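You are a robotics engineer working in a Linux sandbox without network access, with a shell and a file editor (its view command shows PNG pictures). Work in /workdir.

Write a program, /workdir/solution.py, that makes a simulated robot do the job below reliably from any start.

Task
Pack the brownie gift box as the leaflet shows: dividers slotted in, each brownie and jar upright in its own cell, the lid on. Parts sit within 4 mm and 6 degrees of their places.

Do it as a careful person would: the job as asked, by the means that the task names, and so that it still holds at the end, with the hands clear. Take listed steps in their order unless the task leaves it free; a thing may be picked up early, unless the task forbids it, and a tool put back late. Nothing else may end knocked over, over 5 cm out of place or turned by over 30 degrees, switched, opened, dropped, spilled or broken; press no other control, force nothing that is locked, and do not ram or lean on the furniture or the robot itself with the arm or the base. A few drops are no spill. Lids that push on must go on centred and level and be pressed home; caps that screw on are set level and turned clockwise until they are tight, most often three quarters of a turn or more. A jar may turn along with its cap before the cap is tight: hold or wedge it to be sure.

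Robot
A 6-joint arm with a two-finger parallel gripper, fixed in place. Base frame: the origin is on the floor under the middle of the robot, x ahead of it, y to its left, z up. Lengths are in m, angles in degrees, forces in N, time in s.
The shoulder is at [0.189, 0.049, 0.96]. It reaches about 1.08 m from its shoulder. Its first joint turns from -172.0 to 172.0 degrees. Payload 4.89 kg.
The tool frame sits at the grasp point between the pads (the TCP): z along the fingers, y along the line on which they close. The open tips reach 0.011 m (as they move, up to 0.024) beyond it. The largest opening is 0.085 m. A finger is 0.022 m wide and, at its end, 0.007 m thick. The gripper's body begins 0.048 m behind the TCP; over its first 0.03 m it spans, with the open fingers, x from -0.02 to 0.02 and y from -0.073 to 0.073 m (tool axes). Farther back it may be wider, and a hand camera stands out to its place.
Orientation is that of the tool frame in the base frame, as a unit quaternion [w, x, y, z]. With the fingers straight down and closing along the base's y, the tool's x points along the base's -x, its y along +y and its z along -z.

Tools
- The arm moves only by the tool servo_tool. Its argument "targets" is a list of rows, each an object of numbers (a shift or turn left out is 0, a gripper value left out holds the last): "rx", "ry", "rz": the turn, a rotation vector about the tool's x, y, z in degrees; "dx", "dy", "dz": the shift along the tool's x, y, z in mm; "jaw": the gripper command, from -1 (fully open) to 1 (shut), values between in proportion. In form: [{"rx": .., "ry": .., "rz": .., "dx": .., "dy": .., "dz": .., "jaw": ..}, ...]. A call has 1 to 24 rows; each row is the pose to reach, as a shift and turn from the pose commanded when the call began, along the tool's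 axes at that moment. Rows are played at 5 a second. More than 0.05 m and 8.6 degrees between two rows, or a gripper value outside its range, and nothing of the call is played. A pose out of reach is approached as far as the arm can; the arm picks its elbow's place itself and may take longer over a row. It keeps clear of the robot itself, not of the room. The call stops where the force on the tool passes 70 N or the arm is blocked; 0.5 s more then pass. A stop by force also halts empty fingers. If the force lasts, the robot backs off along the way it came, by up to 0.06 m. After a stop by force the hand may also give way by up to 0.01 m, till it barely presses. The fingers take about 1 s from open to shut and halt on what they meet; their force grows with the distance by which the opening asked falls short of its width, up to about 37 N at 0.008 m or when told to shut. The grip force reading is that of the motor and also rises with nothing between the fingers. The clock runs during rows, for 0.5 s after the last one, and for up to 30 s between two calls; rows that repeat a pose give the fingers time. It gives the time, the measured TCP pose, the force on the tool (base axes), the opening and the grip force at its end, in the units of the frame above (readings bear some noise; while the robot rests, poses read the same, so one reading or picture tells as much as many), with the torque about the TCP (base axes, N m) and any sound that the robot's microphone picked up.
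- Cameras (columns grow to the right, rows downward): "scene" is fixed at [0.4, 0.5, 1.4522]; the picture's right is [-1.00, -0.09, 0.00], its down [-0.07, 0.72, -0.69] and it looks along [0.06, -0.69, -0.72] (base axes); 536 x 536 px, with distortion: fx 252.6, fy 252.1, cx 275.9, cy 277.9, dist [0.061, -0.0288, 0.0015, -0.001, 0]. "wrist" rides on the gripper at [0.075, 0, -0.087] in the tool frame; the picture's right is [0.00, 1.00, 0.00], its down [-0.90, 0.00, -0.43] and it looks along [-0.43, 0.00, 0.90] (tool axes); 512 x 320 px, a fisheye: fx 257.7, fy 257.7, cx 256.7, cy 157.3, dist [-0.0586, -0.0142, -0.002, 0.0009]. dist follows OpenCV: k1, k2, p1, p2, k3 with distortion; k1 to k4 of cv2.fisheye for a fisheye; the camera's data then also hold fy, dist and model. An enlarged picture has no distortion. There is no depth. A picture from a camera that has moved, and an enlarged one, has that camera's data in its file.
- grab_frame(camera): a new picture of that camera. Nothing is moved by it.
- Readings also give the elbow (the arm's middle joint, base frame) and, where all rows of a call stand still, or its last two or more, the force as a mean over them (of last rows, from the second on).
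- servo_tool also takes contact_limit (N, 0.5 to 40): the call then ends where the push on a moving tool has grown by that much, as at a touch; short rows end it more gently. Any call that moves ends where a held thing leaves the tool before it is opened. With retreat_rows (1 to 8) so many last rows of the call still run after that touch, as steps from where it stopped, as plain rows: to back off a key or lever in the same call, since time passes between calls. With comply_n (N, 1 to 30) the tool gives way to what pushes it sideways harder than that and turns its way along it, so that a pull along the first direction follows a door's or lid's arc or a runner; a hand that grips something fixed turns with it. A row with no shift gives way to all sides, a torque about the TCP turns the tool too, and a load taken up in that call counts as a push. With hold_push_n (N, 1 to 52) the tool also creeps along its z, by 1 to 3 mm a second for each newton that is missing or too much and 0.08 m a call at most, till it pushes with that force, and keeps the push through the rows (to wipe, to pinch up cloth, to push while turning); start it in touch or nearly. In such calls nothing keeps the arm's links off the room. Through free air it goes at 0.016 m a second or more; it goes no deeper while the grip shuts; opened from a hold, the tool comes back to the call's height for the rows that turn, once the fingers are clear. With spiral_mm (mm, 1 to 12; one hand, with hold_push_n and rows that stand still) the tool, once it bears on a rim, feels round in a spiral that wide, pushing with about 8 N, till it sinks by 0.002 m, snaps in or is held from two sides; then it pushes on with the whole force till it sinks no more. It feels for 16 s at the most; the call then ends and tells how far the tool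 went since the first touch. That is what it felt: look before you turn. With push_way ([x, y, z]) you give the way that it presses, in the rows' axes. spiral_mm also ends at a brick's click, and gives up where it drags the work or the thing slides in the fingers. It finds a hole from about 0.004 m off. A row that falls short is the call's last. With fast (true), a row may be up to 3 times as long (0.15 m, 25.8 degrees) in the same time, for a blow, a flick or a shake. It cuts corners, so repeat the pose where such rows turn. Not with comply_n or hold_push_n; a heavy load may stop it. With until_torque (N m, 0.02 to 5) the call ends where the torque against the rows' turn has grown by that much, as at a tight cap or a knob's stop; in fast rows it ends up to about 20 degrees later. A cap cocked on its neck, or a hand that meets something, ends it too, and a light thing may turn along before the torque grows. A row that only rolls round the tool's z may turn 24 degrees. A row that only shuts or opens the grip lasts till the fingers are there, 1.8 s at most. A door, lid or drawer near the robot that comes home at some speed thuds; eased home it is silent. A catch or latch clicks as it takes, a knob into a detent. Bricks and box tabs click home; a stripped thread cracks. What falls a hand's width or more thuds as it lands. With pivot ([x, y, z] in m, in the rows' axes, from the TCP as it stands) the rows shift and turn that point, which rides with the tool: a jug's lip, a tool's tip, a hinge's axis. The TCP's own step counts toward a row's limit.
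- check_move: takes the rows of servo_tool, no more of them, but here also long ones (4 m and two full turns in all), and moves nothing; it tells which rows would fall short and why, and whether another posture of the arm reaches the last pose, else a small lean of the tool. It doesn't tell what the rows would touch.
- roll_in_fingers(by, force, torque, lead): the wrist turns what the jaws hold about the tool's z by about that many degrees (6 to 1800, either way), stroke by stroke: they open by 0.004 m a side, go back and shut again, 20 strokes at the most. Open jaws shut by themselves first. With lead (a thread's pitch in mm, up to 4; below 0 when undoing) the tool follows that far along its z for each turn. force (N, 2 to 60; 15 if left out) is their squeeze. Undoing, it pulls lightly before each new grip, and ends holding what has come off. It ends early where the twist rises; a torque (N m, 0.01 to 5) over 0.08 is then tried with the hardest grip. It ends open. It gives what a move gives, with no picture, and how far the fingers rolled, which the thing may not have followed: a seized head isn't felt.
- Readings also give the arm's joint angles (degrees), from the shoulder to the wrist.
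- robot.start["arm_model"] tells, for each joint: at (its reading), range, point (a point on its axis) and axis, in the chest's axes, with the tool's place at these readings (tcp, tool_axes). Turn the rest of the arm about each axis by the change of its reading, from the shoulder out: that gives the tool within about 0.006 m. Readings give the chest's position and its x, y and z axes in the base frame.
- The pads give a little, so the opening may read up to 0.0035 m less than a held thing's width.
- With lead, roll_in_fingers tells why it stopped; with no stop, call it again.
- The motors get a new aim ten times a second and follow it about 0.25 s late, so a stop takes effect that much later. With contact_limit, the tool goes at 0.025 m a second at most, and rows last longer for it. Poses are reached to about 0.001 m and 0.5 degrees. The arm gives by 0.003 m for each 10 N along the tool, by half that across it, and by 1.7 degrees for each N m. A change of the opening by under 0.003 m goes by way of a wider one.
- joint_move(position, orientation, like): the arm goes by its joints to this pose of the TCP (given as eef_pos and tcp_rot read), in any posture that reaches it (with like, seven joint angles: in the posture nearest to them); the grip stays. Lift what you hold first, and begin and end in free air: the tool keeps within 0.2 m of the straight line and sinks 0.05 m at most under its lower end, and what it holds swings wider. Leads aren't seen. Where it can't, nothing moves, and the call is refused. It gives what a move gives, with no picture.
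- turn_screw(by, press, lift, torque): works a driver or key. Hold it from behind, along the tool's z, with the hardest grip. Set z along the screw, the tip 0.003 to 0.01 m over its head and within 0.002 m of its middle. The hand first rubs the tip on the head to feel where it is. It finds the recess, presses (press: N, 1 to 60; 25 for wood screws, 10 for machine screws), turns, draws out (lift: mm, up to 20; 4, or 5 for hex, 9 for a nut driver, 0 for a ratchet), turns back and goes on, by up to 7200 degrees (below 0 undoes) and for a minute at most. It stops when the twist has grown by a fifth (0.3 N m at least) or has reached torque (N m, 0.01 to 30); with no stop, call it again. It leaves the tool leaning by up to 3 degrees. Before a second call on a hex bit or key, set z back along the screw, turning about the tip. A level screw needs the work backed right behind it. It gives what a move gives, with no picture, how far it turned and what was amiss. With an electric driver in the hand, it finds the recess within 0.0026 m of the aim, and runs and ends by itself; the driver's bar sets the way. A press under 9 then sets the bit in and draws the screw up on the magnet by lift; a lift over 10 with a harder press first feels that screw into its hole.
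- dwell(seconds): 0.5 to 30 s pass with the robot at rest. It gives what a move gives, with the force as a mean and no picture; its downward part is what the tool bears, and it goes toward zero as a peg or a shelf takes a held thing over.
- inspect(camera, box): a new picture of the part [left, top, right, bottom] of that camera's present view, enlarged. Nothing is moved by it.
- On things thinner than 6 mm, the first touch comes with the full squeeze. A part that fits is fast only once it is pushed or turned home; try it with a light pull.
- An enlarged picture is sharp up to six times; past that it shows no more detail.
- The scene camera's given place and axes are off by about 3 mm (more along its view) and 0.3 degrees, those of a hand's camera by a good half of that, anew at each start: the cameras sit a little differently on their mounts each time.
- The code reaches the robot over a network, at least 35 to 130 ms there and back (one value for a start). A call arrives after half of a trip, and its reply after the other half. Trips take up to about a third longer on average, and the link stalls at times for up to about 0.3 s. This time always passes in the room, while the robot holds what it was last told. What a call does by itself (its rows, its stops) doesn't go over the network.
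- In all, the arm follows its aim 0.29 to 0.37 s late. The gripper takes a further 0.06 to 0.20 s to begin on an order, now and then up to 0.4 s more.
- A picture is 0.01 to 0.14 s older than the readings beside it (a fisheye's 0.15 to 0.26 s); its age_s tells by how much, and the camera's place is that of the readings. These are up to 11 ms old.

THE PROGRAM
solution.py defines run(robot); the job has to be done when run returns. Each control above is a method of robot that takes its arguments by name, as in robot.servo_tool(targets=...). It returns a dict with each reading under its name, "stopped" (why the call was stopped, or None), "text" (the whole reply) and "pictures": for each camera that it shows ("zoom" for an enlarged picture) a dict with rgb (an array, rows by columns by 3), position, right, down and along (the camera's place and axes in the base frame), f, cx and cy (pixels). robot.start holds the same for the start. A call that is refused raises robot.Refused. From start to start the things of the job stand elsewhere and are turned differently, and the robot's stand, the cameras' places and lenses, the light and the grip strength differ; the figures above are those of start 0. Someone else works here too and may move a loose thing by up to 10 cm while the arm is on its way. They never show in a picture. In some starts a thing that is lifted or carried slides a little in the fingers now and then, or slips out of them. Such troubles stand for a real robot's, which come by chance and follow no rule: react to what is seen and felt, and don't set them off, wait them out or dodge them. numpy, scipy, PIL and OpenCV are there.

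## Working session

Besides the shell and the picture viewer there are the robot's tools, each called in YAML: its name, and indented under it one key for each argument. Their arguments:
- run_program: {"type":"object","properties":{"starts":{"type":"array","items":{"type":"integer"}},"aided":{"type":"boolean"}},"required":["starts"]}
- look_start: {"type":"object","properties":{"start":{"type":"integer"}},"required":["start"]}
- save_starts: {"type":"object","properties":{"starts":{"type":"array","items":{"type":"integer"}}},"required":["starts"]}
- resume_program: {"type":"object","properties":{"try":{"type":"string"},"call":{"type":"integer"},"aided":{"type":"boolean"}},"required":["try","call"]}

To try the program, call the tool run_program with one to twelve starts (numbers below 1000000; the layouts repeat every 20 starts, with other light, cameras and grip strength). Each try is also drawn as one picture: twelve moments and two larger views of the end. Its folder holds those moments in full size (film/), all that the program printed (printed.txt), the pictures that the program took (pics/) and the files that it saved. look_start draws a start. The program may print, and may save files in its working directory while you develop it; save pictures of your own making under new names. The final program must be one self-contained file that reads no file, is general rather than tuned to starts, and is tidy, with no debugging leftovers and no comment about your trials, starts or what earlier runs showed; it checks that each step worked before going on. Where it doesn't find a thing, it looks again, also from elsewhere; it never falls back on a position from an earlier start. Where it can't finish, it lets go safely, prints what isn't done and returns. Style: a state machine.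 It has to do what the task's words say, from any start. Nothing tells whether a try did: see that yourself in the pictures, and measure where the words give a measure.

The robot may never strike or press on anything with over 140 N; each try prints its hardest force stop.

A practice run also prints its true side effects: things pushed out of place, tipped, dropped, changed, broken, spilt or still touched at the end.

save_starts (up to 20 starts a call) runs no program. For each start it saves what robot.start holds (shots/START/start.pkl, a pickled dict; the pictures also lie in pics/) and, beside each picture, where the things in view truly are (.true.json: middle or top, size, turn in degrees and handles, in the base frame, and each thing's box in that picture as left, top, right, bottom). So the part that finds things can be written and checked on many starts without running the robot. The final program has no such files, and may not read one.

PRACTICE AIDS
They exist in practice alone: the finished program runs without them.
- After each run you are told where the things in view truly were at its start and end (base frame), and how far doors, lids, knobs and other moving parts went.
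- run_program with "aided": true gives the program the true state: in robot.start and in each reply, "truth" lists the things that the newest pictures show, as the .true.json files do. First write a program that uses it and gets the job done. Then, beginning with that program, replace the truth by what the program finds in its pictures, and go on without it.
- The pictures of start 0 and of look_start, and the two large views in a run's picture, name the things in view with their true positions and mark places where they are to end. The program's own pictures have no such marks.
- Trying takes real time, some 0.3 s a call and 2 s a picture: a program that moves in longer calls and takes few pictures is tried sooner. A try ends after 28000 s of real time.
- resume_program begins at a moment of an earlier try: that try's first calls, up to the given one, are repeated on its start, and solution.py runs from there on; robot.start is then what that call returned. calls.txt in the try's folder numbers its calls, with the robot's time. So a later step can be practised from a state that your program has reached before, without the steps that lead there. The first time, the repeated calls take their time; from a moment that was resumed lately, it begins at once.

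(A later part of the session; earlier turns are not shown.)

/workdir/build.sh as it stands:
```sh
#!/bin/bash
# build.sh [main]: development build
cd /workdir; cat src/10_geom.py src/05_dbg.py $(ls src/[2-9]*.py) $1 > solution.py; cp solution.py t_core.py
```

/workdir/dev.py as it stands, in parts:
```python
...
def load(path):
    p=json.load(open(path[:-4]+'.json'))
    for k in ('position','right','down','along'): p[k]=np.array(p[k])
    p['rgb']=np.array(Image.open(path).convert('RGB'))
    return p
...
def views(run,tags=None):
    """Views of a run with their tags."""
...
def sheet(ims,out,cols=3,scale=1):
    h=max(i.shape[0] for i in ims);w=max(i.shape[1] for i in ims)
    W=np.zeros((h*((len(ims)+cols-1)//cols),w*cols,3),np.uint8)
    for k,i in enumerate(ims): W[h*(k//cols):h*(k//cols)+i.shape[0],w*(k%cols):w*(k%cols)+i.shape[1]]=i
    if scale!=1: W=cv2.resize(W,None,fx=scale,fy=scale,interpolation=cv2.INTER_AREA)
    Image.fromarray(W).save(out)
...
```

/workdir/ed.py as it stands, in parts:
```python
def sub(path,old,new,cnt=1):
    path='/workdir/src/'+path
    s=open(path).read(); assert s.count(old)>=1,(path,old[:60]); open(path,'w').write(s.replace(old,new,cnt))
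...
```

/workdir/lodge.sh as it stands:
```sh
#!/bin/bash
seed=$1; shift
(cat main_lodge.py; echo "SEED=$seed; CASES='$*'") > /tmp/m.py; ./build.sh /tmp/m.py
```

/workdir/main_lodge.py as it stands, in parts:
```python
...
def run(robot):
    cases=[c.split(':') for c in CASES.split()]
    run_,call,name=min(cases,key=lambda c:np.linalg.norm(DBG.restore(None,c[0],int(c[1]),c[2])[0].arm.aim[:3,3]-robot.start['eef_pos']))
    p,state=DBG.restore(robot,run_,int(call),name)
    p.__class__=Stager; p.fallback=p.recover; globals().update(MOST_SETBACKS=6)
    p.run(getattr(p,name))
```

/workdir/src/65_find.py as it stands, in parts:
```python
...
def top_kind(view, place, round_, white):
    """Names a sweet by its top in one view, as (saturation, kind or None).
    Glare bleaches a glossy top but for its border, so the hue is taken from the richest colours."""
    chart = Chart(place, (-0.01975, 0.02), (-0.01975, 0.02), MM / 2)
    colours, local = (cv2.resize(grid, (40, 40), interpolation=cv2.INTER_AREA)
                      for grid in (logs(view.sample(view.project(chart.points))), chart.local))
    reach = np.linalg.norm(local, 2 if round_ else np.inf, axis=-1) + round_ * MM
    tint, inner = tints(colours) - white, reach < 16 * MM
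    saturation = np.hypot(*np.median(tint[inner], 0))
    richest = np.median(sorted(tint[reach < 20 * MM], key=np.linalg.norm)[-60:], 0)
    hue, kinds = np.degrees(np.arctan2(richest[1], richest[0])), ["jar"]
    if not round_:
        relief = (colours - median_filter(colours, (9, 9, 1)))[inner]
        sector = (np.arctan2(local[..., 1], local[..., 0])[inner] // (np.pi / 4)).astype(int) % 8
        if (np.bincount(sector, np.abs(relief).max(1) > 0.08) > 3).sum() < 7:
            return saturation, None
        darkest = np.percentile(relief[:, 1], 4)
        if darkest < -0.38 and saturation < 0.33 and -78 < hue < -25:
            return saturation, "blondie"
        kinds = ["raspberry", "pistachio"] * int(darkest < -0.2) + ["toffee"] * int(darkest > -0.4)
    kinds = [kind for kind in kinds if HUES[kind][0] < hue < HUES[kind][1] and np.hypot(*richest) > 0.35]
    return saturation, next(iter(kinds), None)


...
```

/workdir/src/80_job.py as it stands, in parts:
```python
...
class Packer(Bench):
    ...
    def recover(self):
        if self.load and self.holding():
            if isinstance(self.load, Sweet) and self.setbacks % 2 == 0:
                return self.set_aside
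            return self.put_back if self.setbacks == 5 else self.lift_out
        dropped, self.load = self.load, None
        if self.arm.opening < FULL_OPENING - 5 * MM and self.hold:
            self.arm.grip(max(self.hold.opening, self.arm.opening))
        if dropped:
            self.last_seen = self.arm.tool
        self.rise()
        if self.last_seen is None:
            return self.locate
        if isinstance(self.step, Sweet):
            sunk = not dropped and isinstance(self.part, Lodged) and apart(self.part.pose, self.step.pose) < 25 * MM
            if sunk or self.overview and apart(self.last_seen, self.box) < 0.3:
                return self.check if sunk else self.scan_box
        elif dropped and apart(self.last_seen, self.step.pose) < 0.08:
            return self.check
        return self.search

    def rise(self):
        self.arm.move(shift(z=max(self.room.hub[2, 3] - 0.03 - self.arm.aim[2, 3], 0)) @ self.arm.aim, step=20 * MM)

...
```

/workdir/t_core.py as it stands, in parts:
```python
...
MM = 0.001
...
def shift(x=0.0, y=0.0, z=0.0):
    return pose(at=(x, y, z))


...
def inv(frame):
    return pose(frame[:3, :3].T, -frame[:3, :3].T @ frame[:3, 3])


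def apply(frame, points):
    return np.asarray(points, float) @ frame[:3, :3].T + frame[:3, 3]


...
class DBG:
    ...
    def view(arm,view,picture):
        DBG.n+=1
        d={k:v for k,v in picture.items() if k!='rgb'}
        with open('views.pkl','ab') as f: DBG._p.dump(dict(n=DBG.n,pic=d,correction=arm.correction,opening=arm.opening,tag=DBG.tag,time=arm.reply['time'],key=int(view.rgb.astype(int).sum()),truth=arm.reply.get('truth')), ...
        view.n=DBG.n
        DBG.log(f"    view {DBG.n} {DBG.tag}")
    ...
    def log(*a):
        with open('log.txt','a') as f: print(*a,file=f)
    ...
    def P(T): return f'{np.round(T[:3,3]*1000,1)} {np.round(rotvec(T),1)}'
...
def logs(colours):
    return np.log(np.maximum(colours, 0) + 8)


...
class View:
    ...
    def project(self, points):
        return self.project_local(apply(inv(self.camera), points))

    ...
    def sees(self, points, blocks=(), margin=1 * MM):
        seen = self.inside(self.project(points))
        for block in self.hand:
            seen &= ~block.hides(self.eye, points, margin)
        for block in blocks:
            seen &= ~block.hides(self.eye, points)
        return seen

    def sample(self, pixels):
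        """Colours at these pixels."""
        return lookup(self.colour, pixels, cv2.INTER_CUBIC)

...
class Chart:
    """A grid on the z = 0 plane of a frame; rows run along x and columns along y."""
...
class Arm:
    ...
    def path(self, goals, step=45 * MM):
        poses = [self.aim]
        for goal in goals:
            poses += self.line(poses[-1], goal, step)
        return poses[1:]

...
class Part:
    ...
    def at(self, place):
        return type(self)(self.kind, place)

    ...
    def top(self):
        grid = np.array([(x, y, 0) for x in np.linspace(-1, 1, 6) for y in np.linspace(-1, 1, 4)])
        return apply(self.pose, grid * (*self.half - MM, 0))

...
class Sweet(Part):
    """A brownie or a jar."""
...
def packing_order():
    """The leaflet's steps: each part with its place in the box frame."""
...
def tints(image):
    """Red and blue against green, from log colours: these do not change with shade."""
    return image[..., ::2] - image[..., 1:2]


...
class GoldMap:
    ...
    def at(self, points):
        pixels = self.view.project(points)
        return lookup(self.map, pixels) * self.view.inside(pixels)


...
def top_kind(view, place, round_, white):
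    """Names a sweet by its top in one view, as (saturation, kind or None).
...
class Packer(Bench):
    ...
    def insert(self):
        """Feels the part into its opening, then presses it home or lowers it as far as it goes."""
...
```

```bash
cd /workdir && grep -v "^    t\|route\|view " runs/051_start106/log.txt | cut -c1-170 | head -80
```

```text
carry lid #486
STAGED 1 8 [132.9 146.3 142.8] [  -0.9 -180.    -0. ]
SETBACK 587.7 carry lid staged drop None [ 77.  88. 160.]
recover lid #499
search lid #501
      lid 0.6 0.97 [800.3 -22.7 781.7] [-5.1  9.9  0.8]
      remeasure lid 0.96 0.0 [-0.4 -0.   0.3] [-0.1  0.1  0.1] z 0.024 lean 11.3
locate lid #505
      plan lid 30.2 (0.0, 0.0, 0.0, 0.0, 0.0, 0.034, 0.018, -0.004, 0.0, 0.0)
      remeasure lid 0.85 0.0 [0.3 0.3 0.7] [-0.2  0.1 -0.1] z 0.0246 lean 11.5
grasp lid #509
      plan lid 30.2 (0.0, 0.0, 0.0, 0.0, 0.0, 0.034, 0.018, -0.004, 0.0, 0.0)
carry lid #515
STAGED 2 1 [121.7 141.8  90.2] [   0.6 -171.5    6.9]
SETBACK 609.6 carry lid staged drop None [ 76.  82. 127.]
recover lid #518
search lid #520
      lid 0.58 0.97 [794.9 -32.6 782.2] [-5.2 10.1  0.9]
      remeasure lid 0.97 0.09 [-0.5  0.   0.3] [-0.2  0.1  0.1] z 0.0246 lean 11.5
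locate lid #524
      plan lid 30.2 (0.0, 0.0, 0.0, 0.0, 0.0, 0.034, 0.018, -0.004, 0.0, 0.0)
      remeasure lid 0.86 0.0 [-0.1  0.3  0.8] [-0.3  0.1 -0. ] z 0.0254 lean 11.7
grasp lid #528
      plan lid 30.2 (0.0, 0.0, 0.0, 0.0, 0.0, 0.034, 0.018, -0.004, 0.0, 0.0)
carry lid #534
STAGED 3 1 [112.3 128.5  90.8] [   0.6 -171.7    6.8]
SETBACK 630.8 carry lid staged drop None [ 56.  66. 128.]
recover lid #537
search lid #539
      lid 0.56 0.94 [783.5 -41.9 782.9] [-5.7 10.1  1.8]
      remeasure lid 0.96 0.27 [-0.7 -0.   0.5] [-0.3 -0.   0. ] z 0.0255 lean 11.7
locate lid #543
      plan lid 30.2 (0.0, 0.0, 0.0, 0.0, 0.0, 0.034, 0.018, -0.004, 0.0, 0.0)
      remeasure lid 0.94 0.0 [-0.1 -0.2  0.5] [-0.2  0.  -0.1] z 0.0261 lean 11.9
grasp lid #547
      plan lid 30.2 (0.0, 0.0, 0.0, 0.0, 0.0, 0.034, 0.018, -0.004, 0.0, 0.0)
carry lid #553
align lid #555
      held 0.83 0.0 [ 0.2  1.3 -0.6] [-0.3 -0.   0.2]
insert lid #556
      insert True [ 0.1 -0.3 -1. ] [-0.3 -0.1  0.1] -1.0 [-1.6  3.2 11.8]
release lid #560
check lid #562
SEAT 666 lid 0.9 -0.2 -1.4 0 
finish  #566
```

```bash
cd /workdir && ./lodge.sh 3 045_start106:152:check && tail -1 solution.py; grep -n "#152" runs/045_start106/log.txt
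```

```text
SEED=3; CASES='045_start106:152:check'
228:check short #152
```

resume_program:
  try: "045_start106"
  call: 152
  aided: true

```text
start 106: the program ran to its end; ended at 513 s after 283 calls; force stops 0; side effects: none; picture: runs/052_start106/film.png
truly, at the start (base frame, m): long gold divider middle [0.612, 0.129, 0.762], turned 1.0 degrees; long gold divider middle [0.613, 0.093, 0.762], turned 1.0 degrees; short gold divider middle [0.614, 0.057, 0.762], turned 1.0 degrees; short gold divider middle [0.615, 0.021, 0.762], turned 1.0 degrees; short gold divider middle [0.616, -0.015, 0.762], turned 1.0 degrees; toffee sauce jar middle [0.518, -0.169, 0.757], turned -98.0 degrees; toffee sauce jar middle [0.66, -0.572, 0.763], turned -79.0 degrees; toffee brownie middle [0.55, -0.586, 0.759], turned 17.0 degrees; toffee brownie middle [0.491, -0.232, 0.755], turned -19.0 degrees; toffee brownie middle [0.528, -0.335, 0.758], turned 96.0 degrees; toffee brownie middle [0.478, -0.526, 0.755], turned 93.0 degrees; pistachio brownie middle [0.489, -0.437, 0.755], turned 1.0 degrees; pistachio brownie middle [0.829, -0.54, 0.761], turned 93.0 degrees; raspberry brownie middle [0.655, -0.446, 0.761], turned 8.0 degrees; raspberry brownie middle [0.752, -0.338, 0.76], turned 140.0 degrees; blondie middle [0.888, -0.606, 0.755], turned -164.0 degrees
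truly, at the end (base frame, m): long gold divider middle [0.636, -0.191, 0.765], turned 90.0 degrees; long gold divider middle [0.685, -0.191, 0.765], turned 90.0 degrees; short gold divider middle [0.661, -0.191, 0.766], turned 0.0 degrees; short gold divider middle [0.661, -0.24, 0.765], turned 0.0 degrees; short gold divider middle [0.661, -0.141, 0.765], turned 0.0 degrees; toffee sauce jar middle [0.66, -0.215, 0.765], turned -100.0 degrees; toffee sauce jar middle [0.66, -0.166, 0.765], turned -78.0 degrees; toffee brownie middle [0.55, -0.586, 0.759], turned 17.0 degrees; toffee brownie middle [0.483, -0.093, 0.76], turned -180.0 degrees; toffee brownie middle [0.612, -0.215, 0.763], turned 91.0 degrees; toffee brownie middle [0.708, -0.165, 0.763], turned 88.0 degrees; pistachio brownie middle [0.489, -0.437, 0.755], turned 1.0 degrees; pistachio brownie middle [0.829, -0.54, 0.761], turned 94.0 degrees; raspberry brownie middle [0.655, -0.446, 0.761], turned 8.0 degrees; raspberry brownie middle [0.752, -0.338, 0.76], turned 140.0 degrees; blondie middle [0.888, -0.606, 0.755], turned -164.0 degrees
Not done: toffee brownie, toffee brownie, pistachio brownie, pistachio brownie, raspberry brownie, raspberry brownie, blondie, blondie, lid
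```

```bash
cd /workdir && grep -v "^    t\|route\|view \|track\|shape\|remeasure" runs/052_start106/log.txt | cut -c1-170 | sed -n '18,200p'
```

```text
SEAT 248 jar 1.0 -3.3 -0.2 0 
centre jar #187
check jar #193
SEAT 260 jar 1.0 -1.0 0.1 0 
record_box jar #198
locate jar #202
      plan jar 9.7 (0.0, 0.0, 0.0, 0.0, 0.0, 0.053, 0.039, 0.012, 0.0, 0.0)
locate jar #206
      plan jar 13.4 (0.0, 0.0, 0.0, 0.0, 0.0, 0.053, 0.039, 0.012, 0.0, 0.0)
grasp jar #210
      plan jar 12.8 (0.0, 0.0, 0.0, 0.0, 0.0, 0.053, 0.039, 0.012, 0.0, 0.0)
carry jar #216
align jar #218
      held 0.85 0.0 [0.3 0.4 0.7] [-0. -0.  0.]
insert jar #219
      insert True [-0.6  0.7 15. ] [-0.3 -0.3 -0. ] -0.7 [ 0.1 -1.2 -0.5]
confirm jar #223
      confirm 0.91 [-0.2  0.1 -0.2] [-0.   0.2 -0. ]
release jar #224
check jar #226
SEAT 290 jar 1.0 -0.4 0.5 0 
record_box toffee #231
locate toffee #235
      plan toffee 22.8 (0.0, 0.0, 0.0, 0.0, 0.0, 0.055, 0.041, 0.012, 0.0, 0.0)
      plan toffee 17.6 (0.0, 0.0, 0.0, 0.0, 0.0, 0.055, 0.041, 0.012, 0.0, 0.0)
      plan toffee 8.2 (2.0, 270.0, 20.0, 0.0, 0.0, 0.055, 0.041, 0.012, 0.0, 0.0)
      plan toffee 21.4 (0.0, 270.0, 0.0, 0.0, 0.0, 0.055, 0.041, 0.012, 0.0, 0.0)
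grasp toffee #242
      plan toffee 20.5 (0.0, 0.0, 0.0, 0.0, 0.0, 0.055, 0.041, 0.012, 0.0, 0.0)
carry toffee #248
STAGED 7 8 [50.1 25.  64.4] [ -0. 180.  -0.]
SETBACK 311.4 carry toffee staged drop None [ 49.  24. 108.]
recover toffee #253
scan_box toffee #255
      lodged 17 19 0.91 [43. 30.  8.] [0. 0. 0.]
      patch [45. 27. 44. 45.] 90
grasp toffee #258
      plan toffee 5.7 (0.0, 180.0, 0.0, 0.0, 0.0, 0.075, 0.042, 0.006, 0.0, 0.0)
SETBACK 325.0 grasp toffee the fingers did not close on the part None [45. 26. 66.]
recover toffee #265
check toffee #267
SEAT 331 toff 0.8 -2.6 0.7 -1 
record_box toffee #272
locate toffee #276
      plan toffee 17.6 (0.0, 0.0, 0.0, 0.0, 0.0, 0.055, 0.041, 0.012, 0.0, 0.0)
      plan toffee 8.2 (2.0, 270.0, 20.0, 0.0, 0.0, 0.055, 0.041, 0.012, 0.0, 0.0)
      plan toffee 21.4 (0.0, 270.0, 0.0, 0.0, 0.0, 0.055, 0.041, 0.012, 0.0, 0.0)
grasp toffee #282
      plan toffee 17.3 (0.0, 0.0, 0.0, 0.0, 0.0, 0.055, 0.041, 0.012, 0.0, 0.0)
carry toffee #288
STAGED 8 6 [-49.9 -25.   66.6] [  0. 180.  -0.]
SETBACK 349.5 carry toffee staged drop None [-50. -24. 114.]
recover toffee #292
scan_box toffee #294
      lodged 22 24 1.0 [-54. -24.   8.] [0. 0. 0.]
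      patch [-52. -24.  48.  49.] 90
grasp toffee #297
      plan toffee 5.7 (0.0, 180.0, 0.0, 0.0, 0.0, 0.075, 0.042, 0.006, 0.0, 0.0)
SETBACK 362.8 grasp toffee the fingers did not close on the part None [-53. -24.  67.]
recover toffee #304
check toffee #306
SEAT 369 toff 1.0 1.6 0.5 1 
record_box toffee #311
locate toffee #315
      plan toffee 8.2 (2.0, 270.0, 20.0, 0.0, 0.0, 0.055, 0.041, 0.012, 0.0, 0.0)
      plan toffee 21.4 (0.0, 270.0, 0.0, 0.0, 0.0, 0.055, 0.041, 0.012, 0.0, 0.0)
grasp toffee #320
      plan toffee 20.5 (0.0, 270.0, 0.0, 0.0, 0.0, 0.055, 0.041, 0.012, 0.0, 0.0)
carry toffee #326
STAGED 9 4 [-35.2  52.   66.1] [  5.9 179.9   0.1]
SETBACK 387.1 carry toffee staged drop None [  0.  76. 113.]
recover toffee #330
scan_box toffee #332
      lodged 27 29 0.85 [-47.  14.   8.] [0. 0. 0.]
      patch [-45.  16.  30.  42.] 90
grasp toffee #335
      plan toffee 5.7 (0.0, 180.0, 0.0, 0.0, 0.0, 0.075, 0.042, 0.006, 0.0, 0.0)
carry toffee #343
set_aside toffee #343
put_back toffee #344
locate toffee #350
      plan toffee 20.5 (0.0, 180.0, 0.0, 0.0, 0.0, 0.055, 0.041, 0.012, 0.0, 0.0)
      plan toffee 8.2 (2.0, 270.0, 20.0, 0.0, 0.0, 0.055, 0.041, 0.012, 0.0, 0.0)
SETBACK 416.5 locate toffee the part is not where it was None [-175.   90.  110.]
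recover toffee #355
scan_box toffee #357
      lodged 27 31 0.0 [-120. -145.    8.] [0. 0. 0.]
search toffee #360
locate toffee #368
      plan toffee 8.2 (2.0, 270.0, 20.0, 0.0, 0.0, 0.055, 0.041, 0.012, 0.0, 0.0)
      plan toffee 30.0 (0.0, 0.0, 0.0, 0.0, 0.0, 0.055, 0.041, 0.012, 0.0, 0.0)
grasp toffee #373
      plan toffee 30.2 (0.0, 0.0, 0.0, 0.0, 0.0, 0.055, 0.041, 0.012, 0.0, 0.0)
carry toffee #379
align toffee #381
      held 0.65 0.0 [ 10.4   0.7 -12.5] [ 0.1 -7.3 -0.2]
SETBACK 447.9 align toffee the part is not seen in the fingers None [  0.  75. 111.]
recover toffee #382
lift_out toffee #382
carry toffee #383
align toffee #385
      held 0.61 0.0 [  7.7  -0.3 -11.6] [  1.9 -11.5   0.5]
SETBACK 451.2 align toffee the part is not seen in the fingers None [ -1.  73. 111.]
recover toffee #386
set_aside toffee #386
put_back toffee #387
locate toffee #393
      plan toffee 20.5 (0.0, 0.0, 0.0, 0.0, 0.0, 0.055, 0.041, 0.012, 0.0, 0.0)
      plan toffee 8.2 (2.0, 270.0, 20.0, 0.0, 0.0, 0.055, 0.041, 0.012, 0.0, 0.0)
grasp toffee #398
      plan toffee 24.4 (0.0, 0.0, 0.0, 0.0, 0.0, 0.055, 0.041, 0.012, 0.0, 0.0)
carry toffee #404
align toffee #406
      held 0.63 0.0 [ 8.3  0.5 -4. ] [ 0.2 -3.9  0.4]
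SETBACK 474.2 align toffee the part is not seen in the fingers None [ -0.  78. 110.]
recover toffee #407
put_back toffee #407
locate toffee #413
      plan toffee 24.4 (0.0, 0.0, 0.0, 0.0, 0.0, 0.055, 0.041, 0.012, 0.0, 0.0)
      plan toffee 8.2 (2.0, 270.0, 20.0, 0.0, 0.0, 0.055, 0.041, 0.012, 0.0, 0.0)
grasp toffee #418
      plan toffee 19.6 (0.0, 0.0, 0.0, 0.0, 0.0, 0.055, 0.041, 0.012, 0.0, 0.0)
carry toffee #424
align toffee #426
      held 0.59 0.0 [ 5.  -0.1 -0.1] [ 1.8 -0.1  0.9]
SETBACK 498.3 align toffee the part is not seen in the fingers None [  1.  73. 108.]
give_up toffee #427
```

View /workdir/runs/052_start106/film.png

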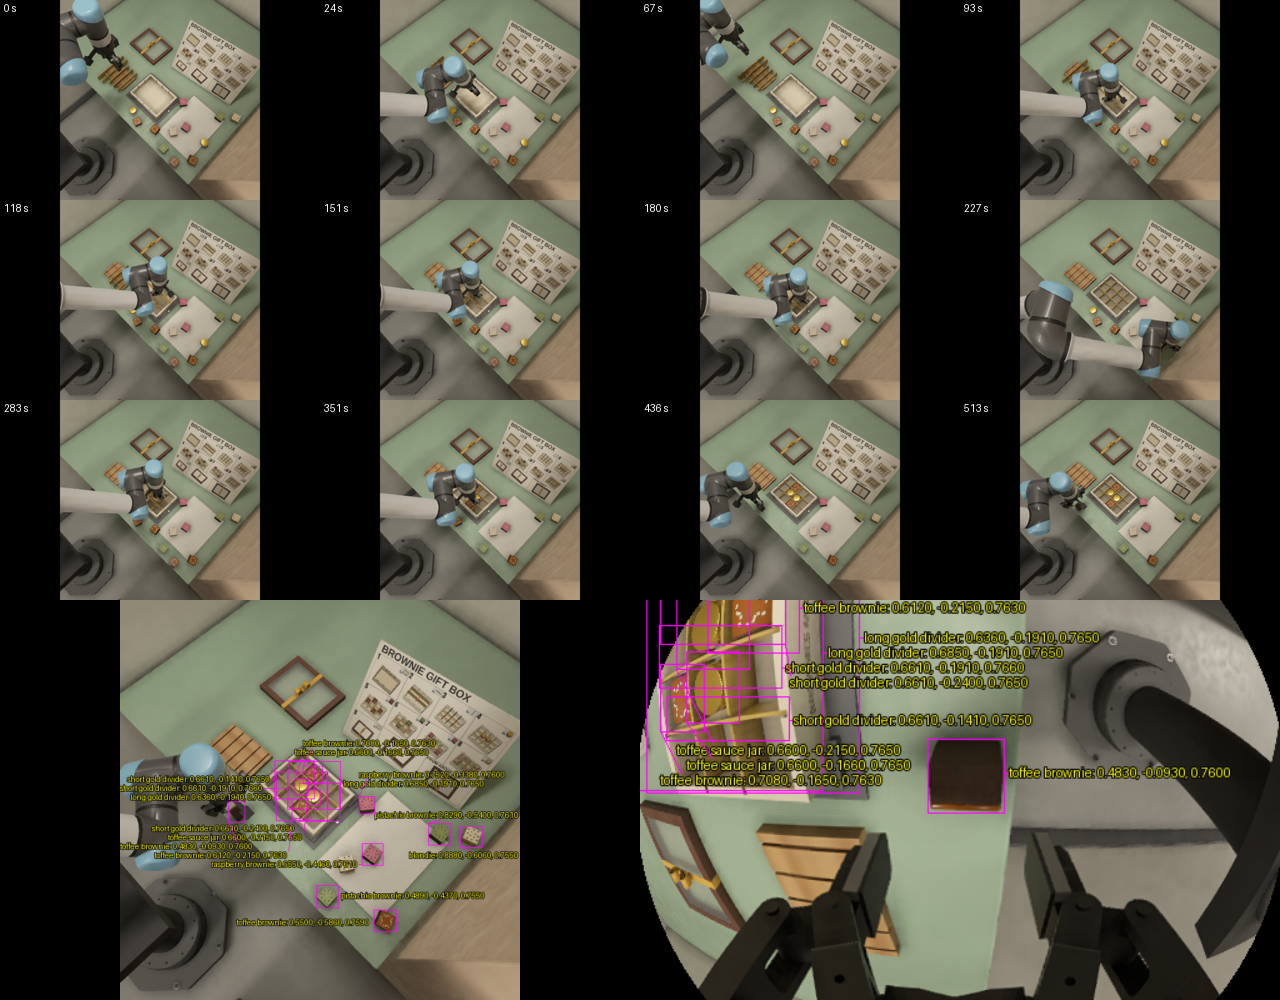

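```bash
cd /workdir && awk '/^put_back toffee #344/{f=1} f' runs/052_start106/log.txt | grep -v "^    t\|route" | cut -c1-170 | head -70; cat dev.py
```

```text
put_back toffee #344
locate toffee #350
      plan toffee 20.5 (0.0, 180.0, 0.0, 0.0, 0.0, 0.055, 0.041, 0.012, 0.0, 0.0)
      plan toffee 8.2 (2.0, 270.0, 20.0, 0.0, 0.0, 0.055, 0.041, 0.012, 0.0, 0.0)
    view 30 locate
      remeasure toffee 0.45 0.29 [-1.   4.8  5.1] [-1.3  4.6 -0. ] z 0.0048 lean 4.8
SETBACK 416.5 locate toffee the part is not where it was None [-175.   90.  110.]
recover toffee #355
scan_box toffee #357
    view 31 scan_box
      lodged 27 31 0.0 [-120. -145.    8.] [0. 0. 0.]
search toffee #360
    view 32 search
      shape 0.84 None [ 0.478 -0.103  0.782] 0.59 0.58
    view 33 search
      remeasure raspberry 0.87 1.0 [0.9 1.1 1.1] [-3.6  0.6  0.1] z 0.007 lean 3.4
      shape 0.84 toffee [ 0.478 -0.103  0.782] 0.86 0.25
locate toffee #368
      plan toffee 8.2 (2.0, 270.0, 20.0, 0.0, 0.0, 0.055, 0.041, 0.012, 0.0, 0.0)
      plan toffee 30.0 (0.0, 0.0, 0.0, 0.0, 0.0, 0.055, 0.041, 0.012, 0.0, 0.0)
    view 34 locate
      remeasure toffee 0.71 0.0 [ 0.7  0.1 -0. ] [ 3.6  1.3 -0.2] z 0.0118 lean 2.3
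grasp toffee #373
      plan toffee 30.2 (0.0, 0.0, 0.0, 0.0, 0.0, 0.055, 0.041, 0.012, 0.0, 0.0)
carry toffee #379
align toffee #381
    view 35 align
      held 0.65 0.0 [ 10.4   0.7 -12.5] [ 0.1 -7.3 -0.2]
SETBACK 447.9 align toffee the part is not seen in the fingers None [  0.  75. 111.]
recover toffee #382
lift_out toffee #382
carry toffee #383
align toffee #385
    view 36 align
      held 0.61 0.0 [  7.7  -0.3 -11.6] [  1.9 -11.5   0.5]
SETBACK 451.2 align toffee the part is not seen in the fingers None [ -1.  73. 111.]
recover toffee #386
set_aside toffee #386
put_back toffee #387
locate toffee #393
      plan toffee 20.5 (0.0, 0.0, 0.0, 0.0, 0.0, 0.055, 0.041, 0.012, 0.0, 0.0)
      plan toffee 8.2 (2.0, 270.0, 20.0, 0.0, 0.0, 0.055, 0.041, 0.012, 0.0, 0.0)
    view 37 locate
      remeasure toffee 0.66 0.13 [3.6 0.2 4.5] [-0.6  1.5  0.4] z 0.0043 lean 1.6
grasp toffee #398
      plan toffee 24.4 (0.0, 0.0, 0.0, 0.0, 0.0, 0.055, 0.041, 0.012, 0.0, 0.0)
carry toffee #404
align toffee #406
    view 38 align
      held 0.63 0.0 [ 8.3  0.5 -4. ] [ 0.2 -3.9  0.4]
SETBACK 474.2 align toffee the part is not seen in the fingers None [ -0.  78. 110.]
recover toffee #407
put_back toffee #407
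locate toffee #413
      plan toffee 24.4 (0.0, 0.0, 0.0, 0.0, 0.0, 0.055, 0.041, 0.012, 0.0, 0.0)
      plan toffee 8.2 (2.0, 270.0, 20.0, 0.0, 0.0, 0.055, 0.041, 0.012, 0.0, 0.0)
    view 39 locate
      remeasure toffee 0.64 0.35 [ 1.2  1.2 -2.1] [-3.3 -6.8 -0.3] z 0.0022 lean 6.6
grasp toffee #418
      plan toffee 19.6 (0.0, 0.0, 0.0, 0.0, 0.0, 0.055, 0.041, 0.012, 0.0, 0.0)
carry toffee #424
align toffee #426
    view 40 align
      held 0.59 0.0 [ 5.  -0.1 -0.1] [ 1.8 -0.1  0.9]
SETBACK 498.3 align toffee the part is not seen in the fingers None [  1.  73. 108.]
give_up toffee #427
import numpy as np, cv2, json, pickle, glob
from PIL import Image
def load(path):
    p=json.load(open(path[:-4]+'.json'))
    for k in ('position','right','down','along'): p[k]=np.array(p[k])
    p['rgb']=np.array(Image.open(path).convert('RGB'))
    return p
def proj(p,X):
    X=np.asarray(X,float)
    R=np.array([p['right'],p['down'],p['along']])
    c=(X-p['position'])@R.T
    m=p.get('model')
    f=p['f'];fy=p.get('fy',f)
    if m=='fisheye':
        r=np.hypot(c[...,0],c[...,1])+1e-12;th=np.arctan2(r,c[...,2]);k=p['dist']
        td=th*(1+k[0]*th**2+k[1]*th**4+k[2]*th**6+k[3]*th**8)
        x,y=c[...,0]/r*td,c[...,1]/r*td
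        x=np.where(th<1.15,x,99)
    else:
        z=np.maximum(c[...,2],1e-6)
        x,y=c[...,0]/z,c[...,1]/z
        if m=='radial':
            k1,k2,p1,p2,k3=p['dist'];r2=x*x+y*y;g=1+k1*r2+k2*r2**2+k3*r2**3
            x,y=np.where(r2<2.5,x*g+2*p1*x*y+p2*(r2+2*x*x),99),y*g+p1*(r2+2*y*y)+2*p2*x*y
    return np.stack([f*x+p['cx'],fy*y+p['cy']],-1)
def ortho(p,z,x0,x1,y0,y1,res):
    xs=np.arange(x1,x0,-res);ys=np.arange(y1,y0,-res)
    X,Y=np.meshgrid(xs,ys,indexing='ij')
    uv=proj(p,np.stack([X,Y,np.full_like(X,z)],-1)).astype(np.float32)
    return cv2.remap(p['rgb'],uv[...,0],uv[...,1],cv2.INTER_LINEAR)
def scatter(groups,out,xr,yr,size=800):
    from PIL import ImageDraw
    im=Image.new('RGB',(size,size),'white'); d=ImageDraw.Draw(im)
    cols=['red','green','blue','orange','magenta','black','cyan','brown','gray','purple','olive','teal','gold']
    f=lambda x,y:((x-xr[0])/(xr[1]-xr[0])*size,size-(y-yr[0])/(yr[1]-yr[0])*size)
    for t in np.arange(-3,3,.2):
        d.line([f(t,yr[0]),f(t,yr[1])],fill='#ddd'); d.line([f(xr[0],t),f(xr[1],t)],fill='#ddd')
        d.text((f(t,0)[0],size-12),f'{t:.1f}',fill='black'); d.text((0,f(0,t)[1]),f'{t:.1f}',fill='black')
    for k,(n,L) in enumerate(groups.items()):
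        for x,y in L: u,v=f(x,y); d.ellipse([u-2,v-2,u+2,v+2],fill=cols[k%13])
        d.text((40,10+12*k),n,fill=cols[k%13])
    im.save(out)
def views(run,tags=None):
    """Views of a run with their tags."""
    import t_core as C
    metas=[]
    with open(f'{run}/views.pkl','rb') as f:
        while True:
            try: metas.append(pickle.load(f))
            except EOFError: break
    if tags: metas=[m for m in metas if m['tag'] in tags or m['n'] in tags]
    ims={}
    for p in sorted(glob.glob(f'{run}/pics/*.png')):
        a=np.array(Image.open(p).convert('RGB')); ims[int(a.astype(int).sum())]=(a,p)
    out=[]
    for m in metas:
        if m['key'] not in ims: continue
        v=C.View(dict(m['pic'],rgb=ims[m['key']][0]),m['correction'],m['opening']); v.tag=m['tag']; v.n=m['n']; v.path=ims[m['key']][1]; v.meta=m
        out.append(v)
    return out
def draw(v,items,scale=1,im=None):
    """items: (outline or points, pose, colour)"""
    import t_core as C
    if im is None: im=cv2.resize(v.rgb,None,fx=scale,fy=scale,interpolation=cv2.INTER_CUBIC)
    for o,P,c in items:
        pts=C.apply(P,o.points if hasattr(o,'points') else o)
        if hasattr(o,'points'):
            ray=C.unit(v.eye-pts); n=C.unit(np.cross(ray,o.along@P[:3,:3].T)); n*=np.sign((n*(o.out@P[:3,:3].T)).sum(1))[:,None]
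            pts=(pts+n*o.radius[:,None])[o.turned_to(C.apply(C.inv(P),v.eye))]
        if not len(pts): continue
        for u in (v.project(pts)+.5)*scale-.5:
            if np.abs(u).max()<5000: cv2.circle(im,(int(u[0]*16),int(u[1]*16)),14,c,-1,cv2.LINE_AA,4)
    return im
def sheet(ims,out,cols=3,scale=1):
    h=max(i.shape[0] for i in ims);w=max(i.shape[1] for i in ims)
    W=np.zeros((h*((len(ims)+cols-1)//cols),w*cols,3),np.uint8)
    for k,i in enumerate(ims): W[h*(k//cols):h*(k//cols)+i.shape[0],w*(k%cols):w*(k%cols)+i.shape[1]]=i
    if scale!=1: W=cv2.resize(W,None,fx=scale,fy=scale,interpolation=cv2.INTER_AREA)
    Image.fromarray(W).save(out)
def bench(run):
    """A Packer rebuilt from a run's survey."""
    import t_core as C, re, types
    s=int(re.search(r'start(\d+)',run).group(1))
    import os
    st=pickle.load(open(f'/workdir/shots/{s if os.path.exists(f"/workdir/shots/{s}") else s%20}/start.pkl','rb'))
    b=C.Packer(types.SimpleNamespace(start=st,Refused=KeyError))
    box,corr=pickle.load(open(run+'/box.pkl','rb')); b.set_box(box); b.arm.correction=corr
    b.all=views(run); first=[v for v in b.all if v.tag=='find_box'][-1]
    b.white=C.find_white(first,b.table); b.sv=[v for v in b.all if v.tag=='survey']
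    b.map_fixtures(b.sv+[first],0)
    return b
```

```bash
cd /workdir && cat > /tmp/a.py <<'E'
import sys; sys.path.insert(0,'/workdir')
from dev import *; from t_core import *
V=views('runs/052_start106',(29,30,32,33,34,35,37,38))
sheet([v.rgb for v in V],'v/a.png',4,0.75)
print([(v.n,v.rgb.shape) for v in V])
E
python /tmp/a.py
```

```text
[(29, (512, 512, 3)), (30, (512, 512, 3)), (32, (512, 512, 3)), (33, (512, 512, 3)), (34, (512, 512, 3)), (35, (512, 512, 3)), (37, (512, 512, 3)), (38, (512, 512, 3))]
```

View /workdir/v/a.png

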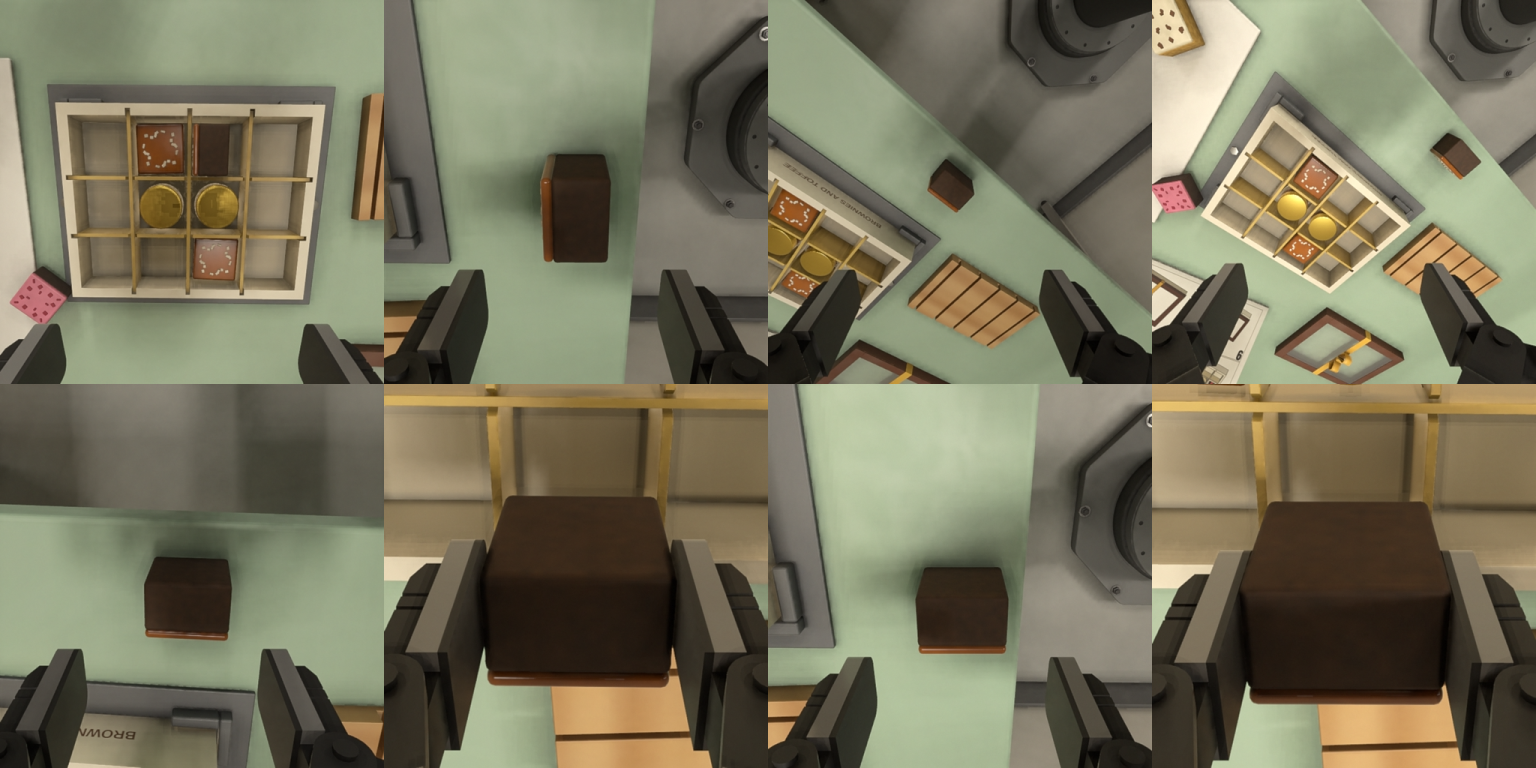

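```bash
cd /workdir && cat > /tmp/a.py <<'E'
import sys; sys.path.insert(0,'/workdir')
from dev import *; from t_core import *
import t_core as C, re, collections
from multiprocessing import Pool
DBG.log=staticmethod(lambda *a:0); DBG.save=staticmethod(lambda *a:0)
def rel(v,place):
    pts=Sweet('brownie',place).top(); pts=apply(place,apply(inv(place),pts)*0.7)
    c=np.median(v.sample(v.project(pts)).max(-1))
    return c, np.percentile(v.rgb[::4,::4].max(-1),75)
def job(run):
    out=[]
    V=views('runs/'+run,('survey','locate','check','search'))
    S=[]
    with open(f'runs/{run}/states.pkl','rb') as f:
        while True:
            try: S.append(pickle.load(f))
            except EOFError: break
    s=[s for s in S if s['state']=='locate'][0]
    parts=[Sweet(q[2],q[3]) for q in s['room']['parts'] if q[1]=='Sweet']
    box=s['p']['box']; white=s['p']['white']
    parts+=[p.at(box@p.pose) for p in packing_order() if isinstance(p,Sweet)]
    for v in V:
        for k,p in enumerate(parts):
            if v.sees(p.top()).all() and top_kind(v,p.pose,p.round,white)[1]==p.kind:
                c,r=rel(v,p.pose); out.append((p.kind,k>=len(parts)-12,c/r,c,run,v.n,v.tag))
    return out
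runs=[r.split('/')[1] for r in sorted(glob.glob('runs/045*')+glob.glob('runs/039*'))]
with Pool(8) as P: R=sum(P.map(job,runs),[])
g=collections.defaultdict(list)
for r in R: g[r[:2]].append(r[2:])
for k,L in sorted(g.items()):
    L.sort(); print(k,len(L),np.round(np.percentile([l[0] for l in L],[0,1,5,50,95]),2),[(round(l[0],2),int(l[1]),*l[2:]) for l in L[:2]])
for v in views('runs/052_start106',(30,32,33,34,37)):
    c,r=rel(v,shift(.478,-.103,.782)); print(v.n,round(c/r,2),c,r)
E
nproc; time python /tmp/a.py
```

```text
2
Still running in the background as job /tmp/bash_jobs.1000/4a8be49b9ec3 (pid 14995).
```

```bash
J=/tmp/bash_jobs.1000/4a8be49b9ec3; cat $J/stdout $J/stderr; cat $J/rc; ps aux | grep "a.py" | head
```

```text
2
agent    15234  0.0  0.0   4320  2704 ?        S    10:29   0:00 grep a.pycat: /tmp/bash_jobs.1000/4a8be49b9ec3/rc: No such file or directory
```

```bash
kill -- -$(cat /tmp/bash_jobs.1000/4a8be49b9ec3/pid); sleep 1; cd /workdir && sed -i 's/^with Pool(8) as P: R=.*/R=sum(map(job,runs),[])/; s/+glob.glob(.runs\/039\*.)//' /tmp/a.py && time timeout 500 python /tmp/a.py
```

```text
('blondie', False) 88 [0.53 0.54 0.54 1.06 1.22] [(np.float64(0.53), 105, '045_start108', 62, 'search'), (np.float64(0.54), 91, '045_start108', 26, 'search')]
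('blondie', True) 51 [0.66 0.66 0.75 1.01 1.24] [(np.float64(0.66), 139, '045_start96', 86, 'check'), (np.float64(0.67), 135, '045_start100', 112, 'check')]
('jar', False) 67 [0.53 0.53 0.61 0.8  1.32] [(np.float64(0.53), 95, '045_start108', 21, 'search'), (np.float64(0.53), 82, '045_start108', 56, 'search')]
('jar', True) 343 [0.5  0.52 0.55 0.9  1.38] [(np.float64(0.5), 76, '045_start108', 134, 'check'), (np.float64(0.51), 101, '045_start100', 87, 'search')]
('pistachio', False) 75 [0.43 0.45 0.49 0.73 0.95] [(np.float64(0.43), 58, '045_start108', 140, 'locate'), (np.float64(0.46), 75, '045_start99', 60, 'locate')]
('pistachio', True) 119 [0.43 0.47 0.52 0.83 1.  ] [(np.float64(0.43), 74, '045_start96', 71, 'check'), (np.float64(0.47), 80, '045_start98', 62, 'check')]
('raspberry', False) 82 [0.51 0.53 0.58 0.98 1.12] [(np.float64(0.51), 114, '045_start100', 96, 'locate'), (np.float64(0.53), 108, '045_start110', 76, 'locate')]
('raspberry', True) 71 [0.5  0.53 0.64 0.96 1.13] [(np.float64(0.5), 97, '045_start100', 107, 'check'), (np.float64(0.54), 102, '045_start96', 81, 'check')]
('toffee', False) 148 [0.42 0.43 0.47 0.77 0.99] [(np.float64(0.42), 72, '045_start108', 91, 'locate'), (np.float64(0.42), 67, '045_start108', 57, 'search')]
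('toffee', True) 357 [0.44 0.48 0.54 0.89 1.16] [(np.float64(0.44), 85, '045_start100', 107, 'check'), (np.float64(0.45), 85, '045_start96', 81, 'check')]
30 0.27 43.457664 161.0
32 0.4 61.841587 153.0
33 0.48 94.14732 195.0
34 0.29 44.560184 154.0
37 0.27 50.920647 186.0
real	0m51.199s
user	0m49.112s
sys	0m1.421s
```

```bash
cd /workdir && cat > /tmp/b.py <<'E'
import sys; sys.path.insert(0,'/workdir')
from dev import *; from t_core import *
import t_core as C, collections
DBG.log=staticmethod(lambda *a:0); DBG.save=staticmethod(lambda *a:0)
def feats(view,place,round_,white):
    chart = Chart(place, (-0.01975, 0.02), (-0.01975, 0.02), MM / 2)
    colours, local = (cv2.resize(grid, (40, 40), interpolation=cv2.INTER_AREA) for grid in (logs(view.sample(view.project(chart.points))), chart.local))
    reach = np.linalg.norm(local, 2 if round_ else np.inf, axis=-1) + round_ * MM
    tint, inner = tints(colours) - white, reach < 16 * MM
    c=colours[reach<20*MM]; t=tint[reach<20*MM]
    rich=np.median(c[np.argsort(np.linalg.norm(t,axis=1))[-60:]].max(1))
    lv=np.percentile(colours[inner].max(1),[25,50])
    return lv[0]-rich,lv[1]-rich,lv[0]-np.log(np.percentile(view.rgb[::4,::4].max(-1),75)+8),np.exp(colours)-8
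def states(run):
    S=[]
    with open(f'runs/{run}/states.pkl','rb') as f:
        while True:
            try: S.append(pickle.load(f))
            except EOFError: return S
def job(run):
    out=[]
    V=views('runs/'+run,('survey','locate','check','search'))
    s=[s for s in states(run) if s['state']=='locate'][0]
    parts=[Sweet(q[2],q[3]) for q in s['room']['parts'] if q[1]=='Sweet']
    box=s['p']['box']; white=s['p']['white']
    parts+=[p.at(box@p.pose) for p in packing_order() if isinstance(p,Sweet)]
    for v in V:
        for k,p in enumerate(parts):
            if v.sees(p.top()).all() and top_kind(v,p.pose,p.round,white)[1]==p.kind:
                out.append((p.kind,k>=len(parts)-12,*feats(v,p.pose,p.round,white)[:3]))
    return out
R=sum(map(job,[r.split('/')[1] for r in sorted(glob.glob('runs/045*'))]),[])
g=collections.defaultdict(list)
for r in R: g[r[:2]].append(r[2:])
for k,L in sorted(g.items()): print(k,len(L),*np.round(np.percentile(L,[0,1,5,50],axis=0).T,2))
s=[s for s in states('052_start106') if s['call']==368][0]; white=s['p']['white']
q=[q for q in s['room']['parts'] if q[2]=='toffee' and abs(q[3][1,3]+.103)<.01][0]
ims=[]
for v in views('runs/052_start106',(30,32,33,34)):
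    f=feats(v,q[3],False,white); print(v.n,np.round(f[:3],2),top_kind(v,q[3],False,white)); ims.append(cv2.resize(f[3].clip(0,255).astype(np.uint8),(240,240),interpolation=0))
sheet(ims,'v/a.png',4)
E
time timeout 500 python /tmp/b.py
```

```text
('blondie', False) 88 [0.34 0.38 0.42 0.63] [0.39 0.43 0.46 0.69] [-0.63 -0.62 -0.6   0.02]
('blondie', True) 51 [0.26 0.27 0.33 0.61] [0.32 0.33 0.39 0.69] [-0.48 -0.46 -0.32 -0.08]
('jar', False) 67 [-0.03 -0.03 -0.01  0.03] [-0.02 -0.01  0.    0.13] [-0.68 -0.68 -0.58 -0.26]
('jar', True) 343 [-0.18 -0.08 -0.03  0.12] [-0.13 -0.01  0.01  0.19] [-0.82 -0.77 -0.61 -0.18]
('pistachio', False) 75 [0.1  0.14 0.16 0.26] [0.22 0.23 0.24 0.33] [-0.97 -0.88 -0.73 -0.35]
('pistachio', True) 119 [0.15 0.16 0.22 0.35] [0.29 0.29 0.31 0.46] [-0.83 -0.77 -0.69 -0.27]
('raspberry', False) 82 [0.12 0.12 0.16 0.26] [0.17 0.18 0.25 0.32] [-0.75 -0.71 -0.61 -0.05]
('raspberry', True) 71 [0.13 0.14 0.17 0.26] [0.24 0.25 0.26 0.35] [-0.68 -0.67 -0.5  -0.08]
('toffee', False) 148 [-0.57 -0.44 -0.33 -0.03] [-0.33 -0.3  -0.18 -0.  ] [-0.87 -0.85 -0.79 -0.31]
('toffee', True) 357 [-0.38 -0.29 -0.09  0.12] [-0.22 -0.17 -0.03  0.18] [-0.81 -0.74 -0.63 -0.16]
30 [-0.72 -0.68 -1.23] (np.float64(0.27255896730341456), None)
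32 [-0.61 -0.54 -0.93] (np.float64(0.26736239830013714), None)
33 [-0.58 -0.55 -0.71] (np.float64(0.20943052354366834), 'toffee')
34 [-0.78 -0.73 -1.2 ] (np.float64(0.28881903377596896), None)
real	0m55.214s
user	0m54.218s
sys	0m1.172s
```

View /workdir/v/a.png

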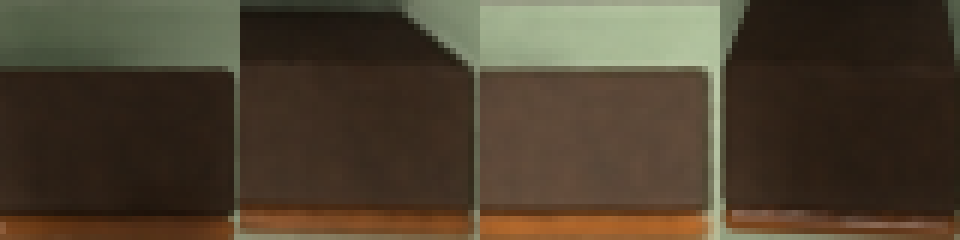

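```bash
cd /workdir && python - <<'E'
from ed import *
sub('65_find.py','''    richest = np.median(sorted(tint[reach < 20 * MM], key=np.linalg.norm)[-60:], 0)
    hue, kinds = np.degrees(np.arctan2(richest[1], richest[0])), ["jar"]
    if not round_:
''','''    rich = np.median(sorted(colours[reach < 20 * MM], key=lambda c: np.linalg.norm(tints(c) - white))[-60:], 0)
    richest = tints(rich) - white
    hue, kinds = np.degrees(np.arctan2(richest[1], richest[0])), ["jar"]
    if not round_:
''')
E
grep -n "def top_kind" -A 26 src/65_find.py
```

```text
163:def top_kind(view, place, round_, white):
164-    """Names a sweet by its top in one view, as (saturation, kind or None).
165-    Glare bleaches a glossy top but for its border, so the hue is taken from the richest colours."""
166-    chart = Chart(place, (-0.01975, 0.02), (-0.01975, 0.02), MM / 2)
167-    colours, local = (cv2.resize(grid, (40, 40), interpolation=cv2.INTER_AREA)
168-                      for grid in (logs(view.sample(view.project(chart.points))), chart.local))
169-    reach = np.linalg.norm(local, 2 if round_ else np.inf, axis=-1) + round_ * MM
170-    tint, inner = tints(colours) - white, reach < 16 * MM
171-    saturation = np.hypot(*np.median(tint[inner], 0))
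172-    rich = np.median(sorted(colours[reach < 20 * MM], key=lambda c: np.linalg.norm(tints(c) - white))[-60:], 0)
173-    richest = tints(rich) - white
174-    hue, kinds = np.degrees(np.arctan2(richest[1], richest[0])), ["jar"]
175-    if not round_:
176-        relief = (colours - median_filter(colours, (9, 9, 1)))[inner]
177-        sector = (np.arctan2(local[..., 1], local[..., 0])[inner] // (np.pi / 4)).astype(int) % 8
178-        if (np.bincount(sector, np.abs(relief).max(1) > 0.08) > 3).sum() < 7:
179-            return saturation, None
180-        darkest = np.percentile(relief[:, 1], 4)
181-        if darkest < -0.38 and saturation < 0.33 and -78 < hue < -25:
182-            return saturation, "blondie"
183-        kinds = ["raspberry", "pistachio"] * int(darkest < -0.2) + ["toffee"] * int(darkest > -0.4)
184-    kinds = [kind for kind in kinds if HUES[kind][0] < hue < HUES[kind][1] and np.hypot(*richest) > 0.35]
185-    return saturation, next(iter(kinds), None)
186-
187-
188-def sweet_kind(views, place, round_, white, blocks):
189-    """Names a sweet by the view in which glare bleaches it least."""
```

```bash
cd /workdir && python - <<'E'
from ed import *
sub('65_find.py','''    tint, inner = tints(colours) - white, reach < 16 * MM
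    saturation = np.hypot(*np.median(tint[inner], 0))
    rich = np.median(sorted(colours[reach < 20 * MM], key=lambda c: np.linalg.norm(tints(c) - white))[-60:], 0)
    richest = tints(rich) - white
''','''    tint, inner, whole = tints(colours) - white, reach < 16 * MM, reach < 20 * MM
    saturation = np.hypot(*np.median(tint[inner], 0))
    rich = colours[whole][np.argsort(np.linalg.norm(tint[whole], axis=1))[-60:]]
    richest = np.median(tints(rich), 0) - white
''')
sub('65_find.py','''        if (np.bincount(sector, np.abs(relief).max(1) > 0.08) > 3).sum() < 7:
            return saturation, None
''','''        sprinkled = (np.bincount(sector, np.abs(relief).max(1) > 0.08) > 3).sum() >= 7
        if not sprinkled or np.median(colours[inner].max(1)) < np.median(rich.max(1)) - 0.44:
            return saturation, None  # a side or the bottom, with at most a strip of topping
''')
sub('80_job.py','''        self.rise()
        self.room.parts.insert(0, self.part)
        return self.locate

    def give_up''','''        self.rise()
        if type(self.part) is Sweet and self.setbacks:  # it may not have been upright in the fingers
            return self.search
        self.room.parts.insert(0, self.part)
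        return self.locate

    def give_up''')
E
./build.sh && timeout 500 python /tmp/b.py | cut -c1-60
```

```text
('blondie', False) 88 [0.34 0.38 0.42 0.63] [0.39 0.43 0.46 
('blondie', True) 51 [0.26 0.27 0.33 0.61] [0.32 0.33 0.39 0
('jar', False) 67 [-0.03 -0.03 -0.01  0.03] [-0.02 -0.01  0.
('jar', True) 343 [-0.18 -0.08 -0.03  0.12] [-0.13 -0.01  0.
('pistachio', False) 75 [0.1  0.14 0.16 0.26] [0.22 0.23 0.2
('pistachio', True) 119 [0.15 0.16 0.22 0.35] [0.29 0.29 0.3
('raspberry', False) 82 [0.12 0.12 0.16 0.26] [0.17 0.18 0.2
('raspberry', True) 71 [0.13 0.14 0.17 0.26] [0.24 0.25 0.26
('toffee', False) 148 [-0.57 -0.44 -0.33 -0.03] [-0.33 -0.3 
('toffee', True) 357 [-0.38 -0.29 -0.09  0.12] [-0.22 -0.17 
30 [-0.72 -0.68 -1.23] (np.float64(0.27255896730341456), Non
32 [-0.61 -0.54 -0.93] (np.float64(0.26736239830013714), Non
33 [-0.58 -0.55 -0.71] (np.float64(0.20943052354366834), Non
34 [-0.78 -0.73 -1.2 ] (np.float64(0.28881903377596896), Non
```

```bash
cd /workdir && sed -i 's/; globals().update(MOST_SETBACKS=6)//' main_lodge.py && ./lodge.sh 3 045_start106:152:check && tail -4 solution.py
```

```text
    p,state=DBG.restore(robot,run_,int(call),name)
    p.__class__=Stager; p.fallback=p.recover
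    p.run(getattr(p,name))
SEED=3; CASES='045_start106:152:check'
```

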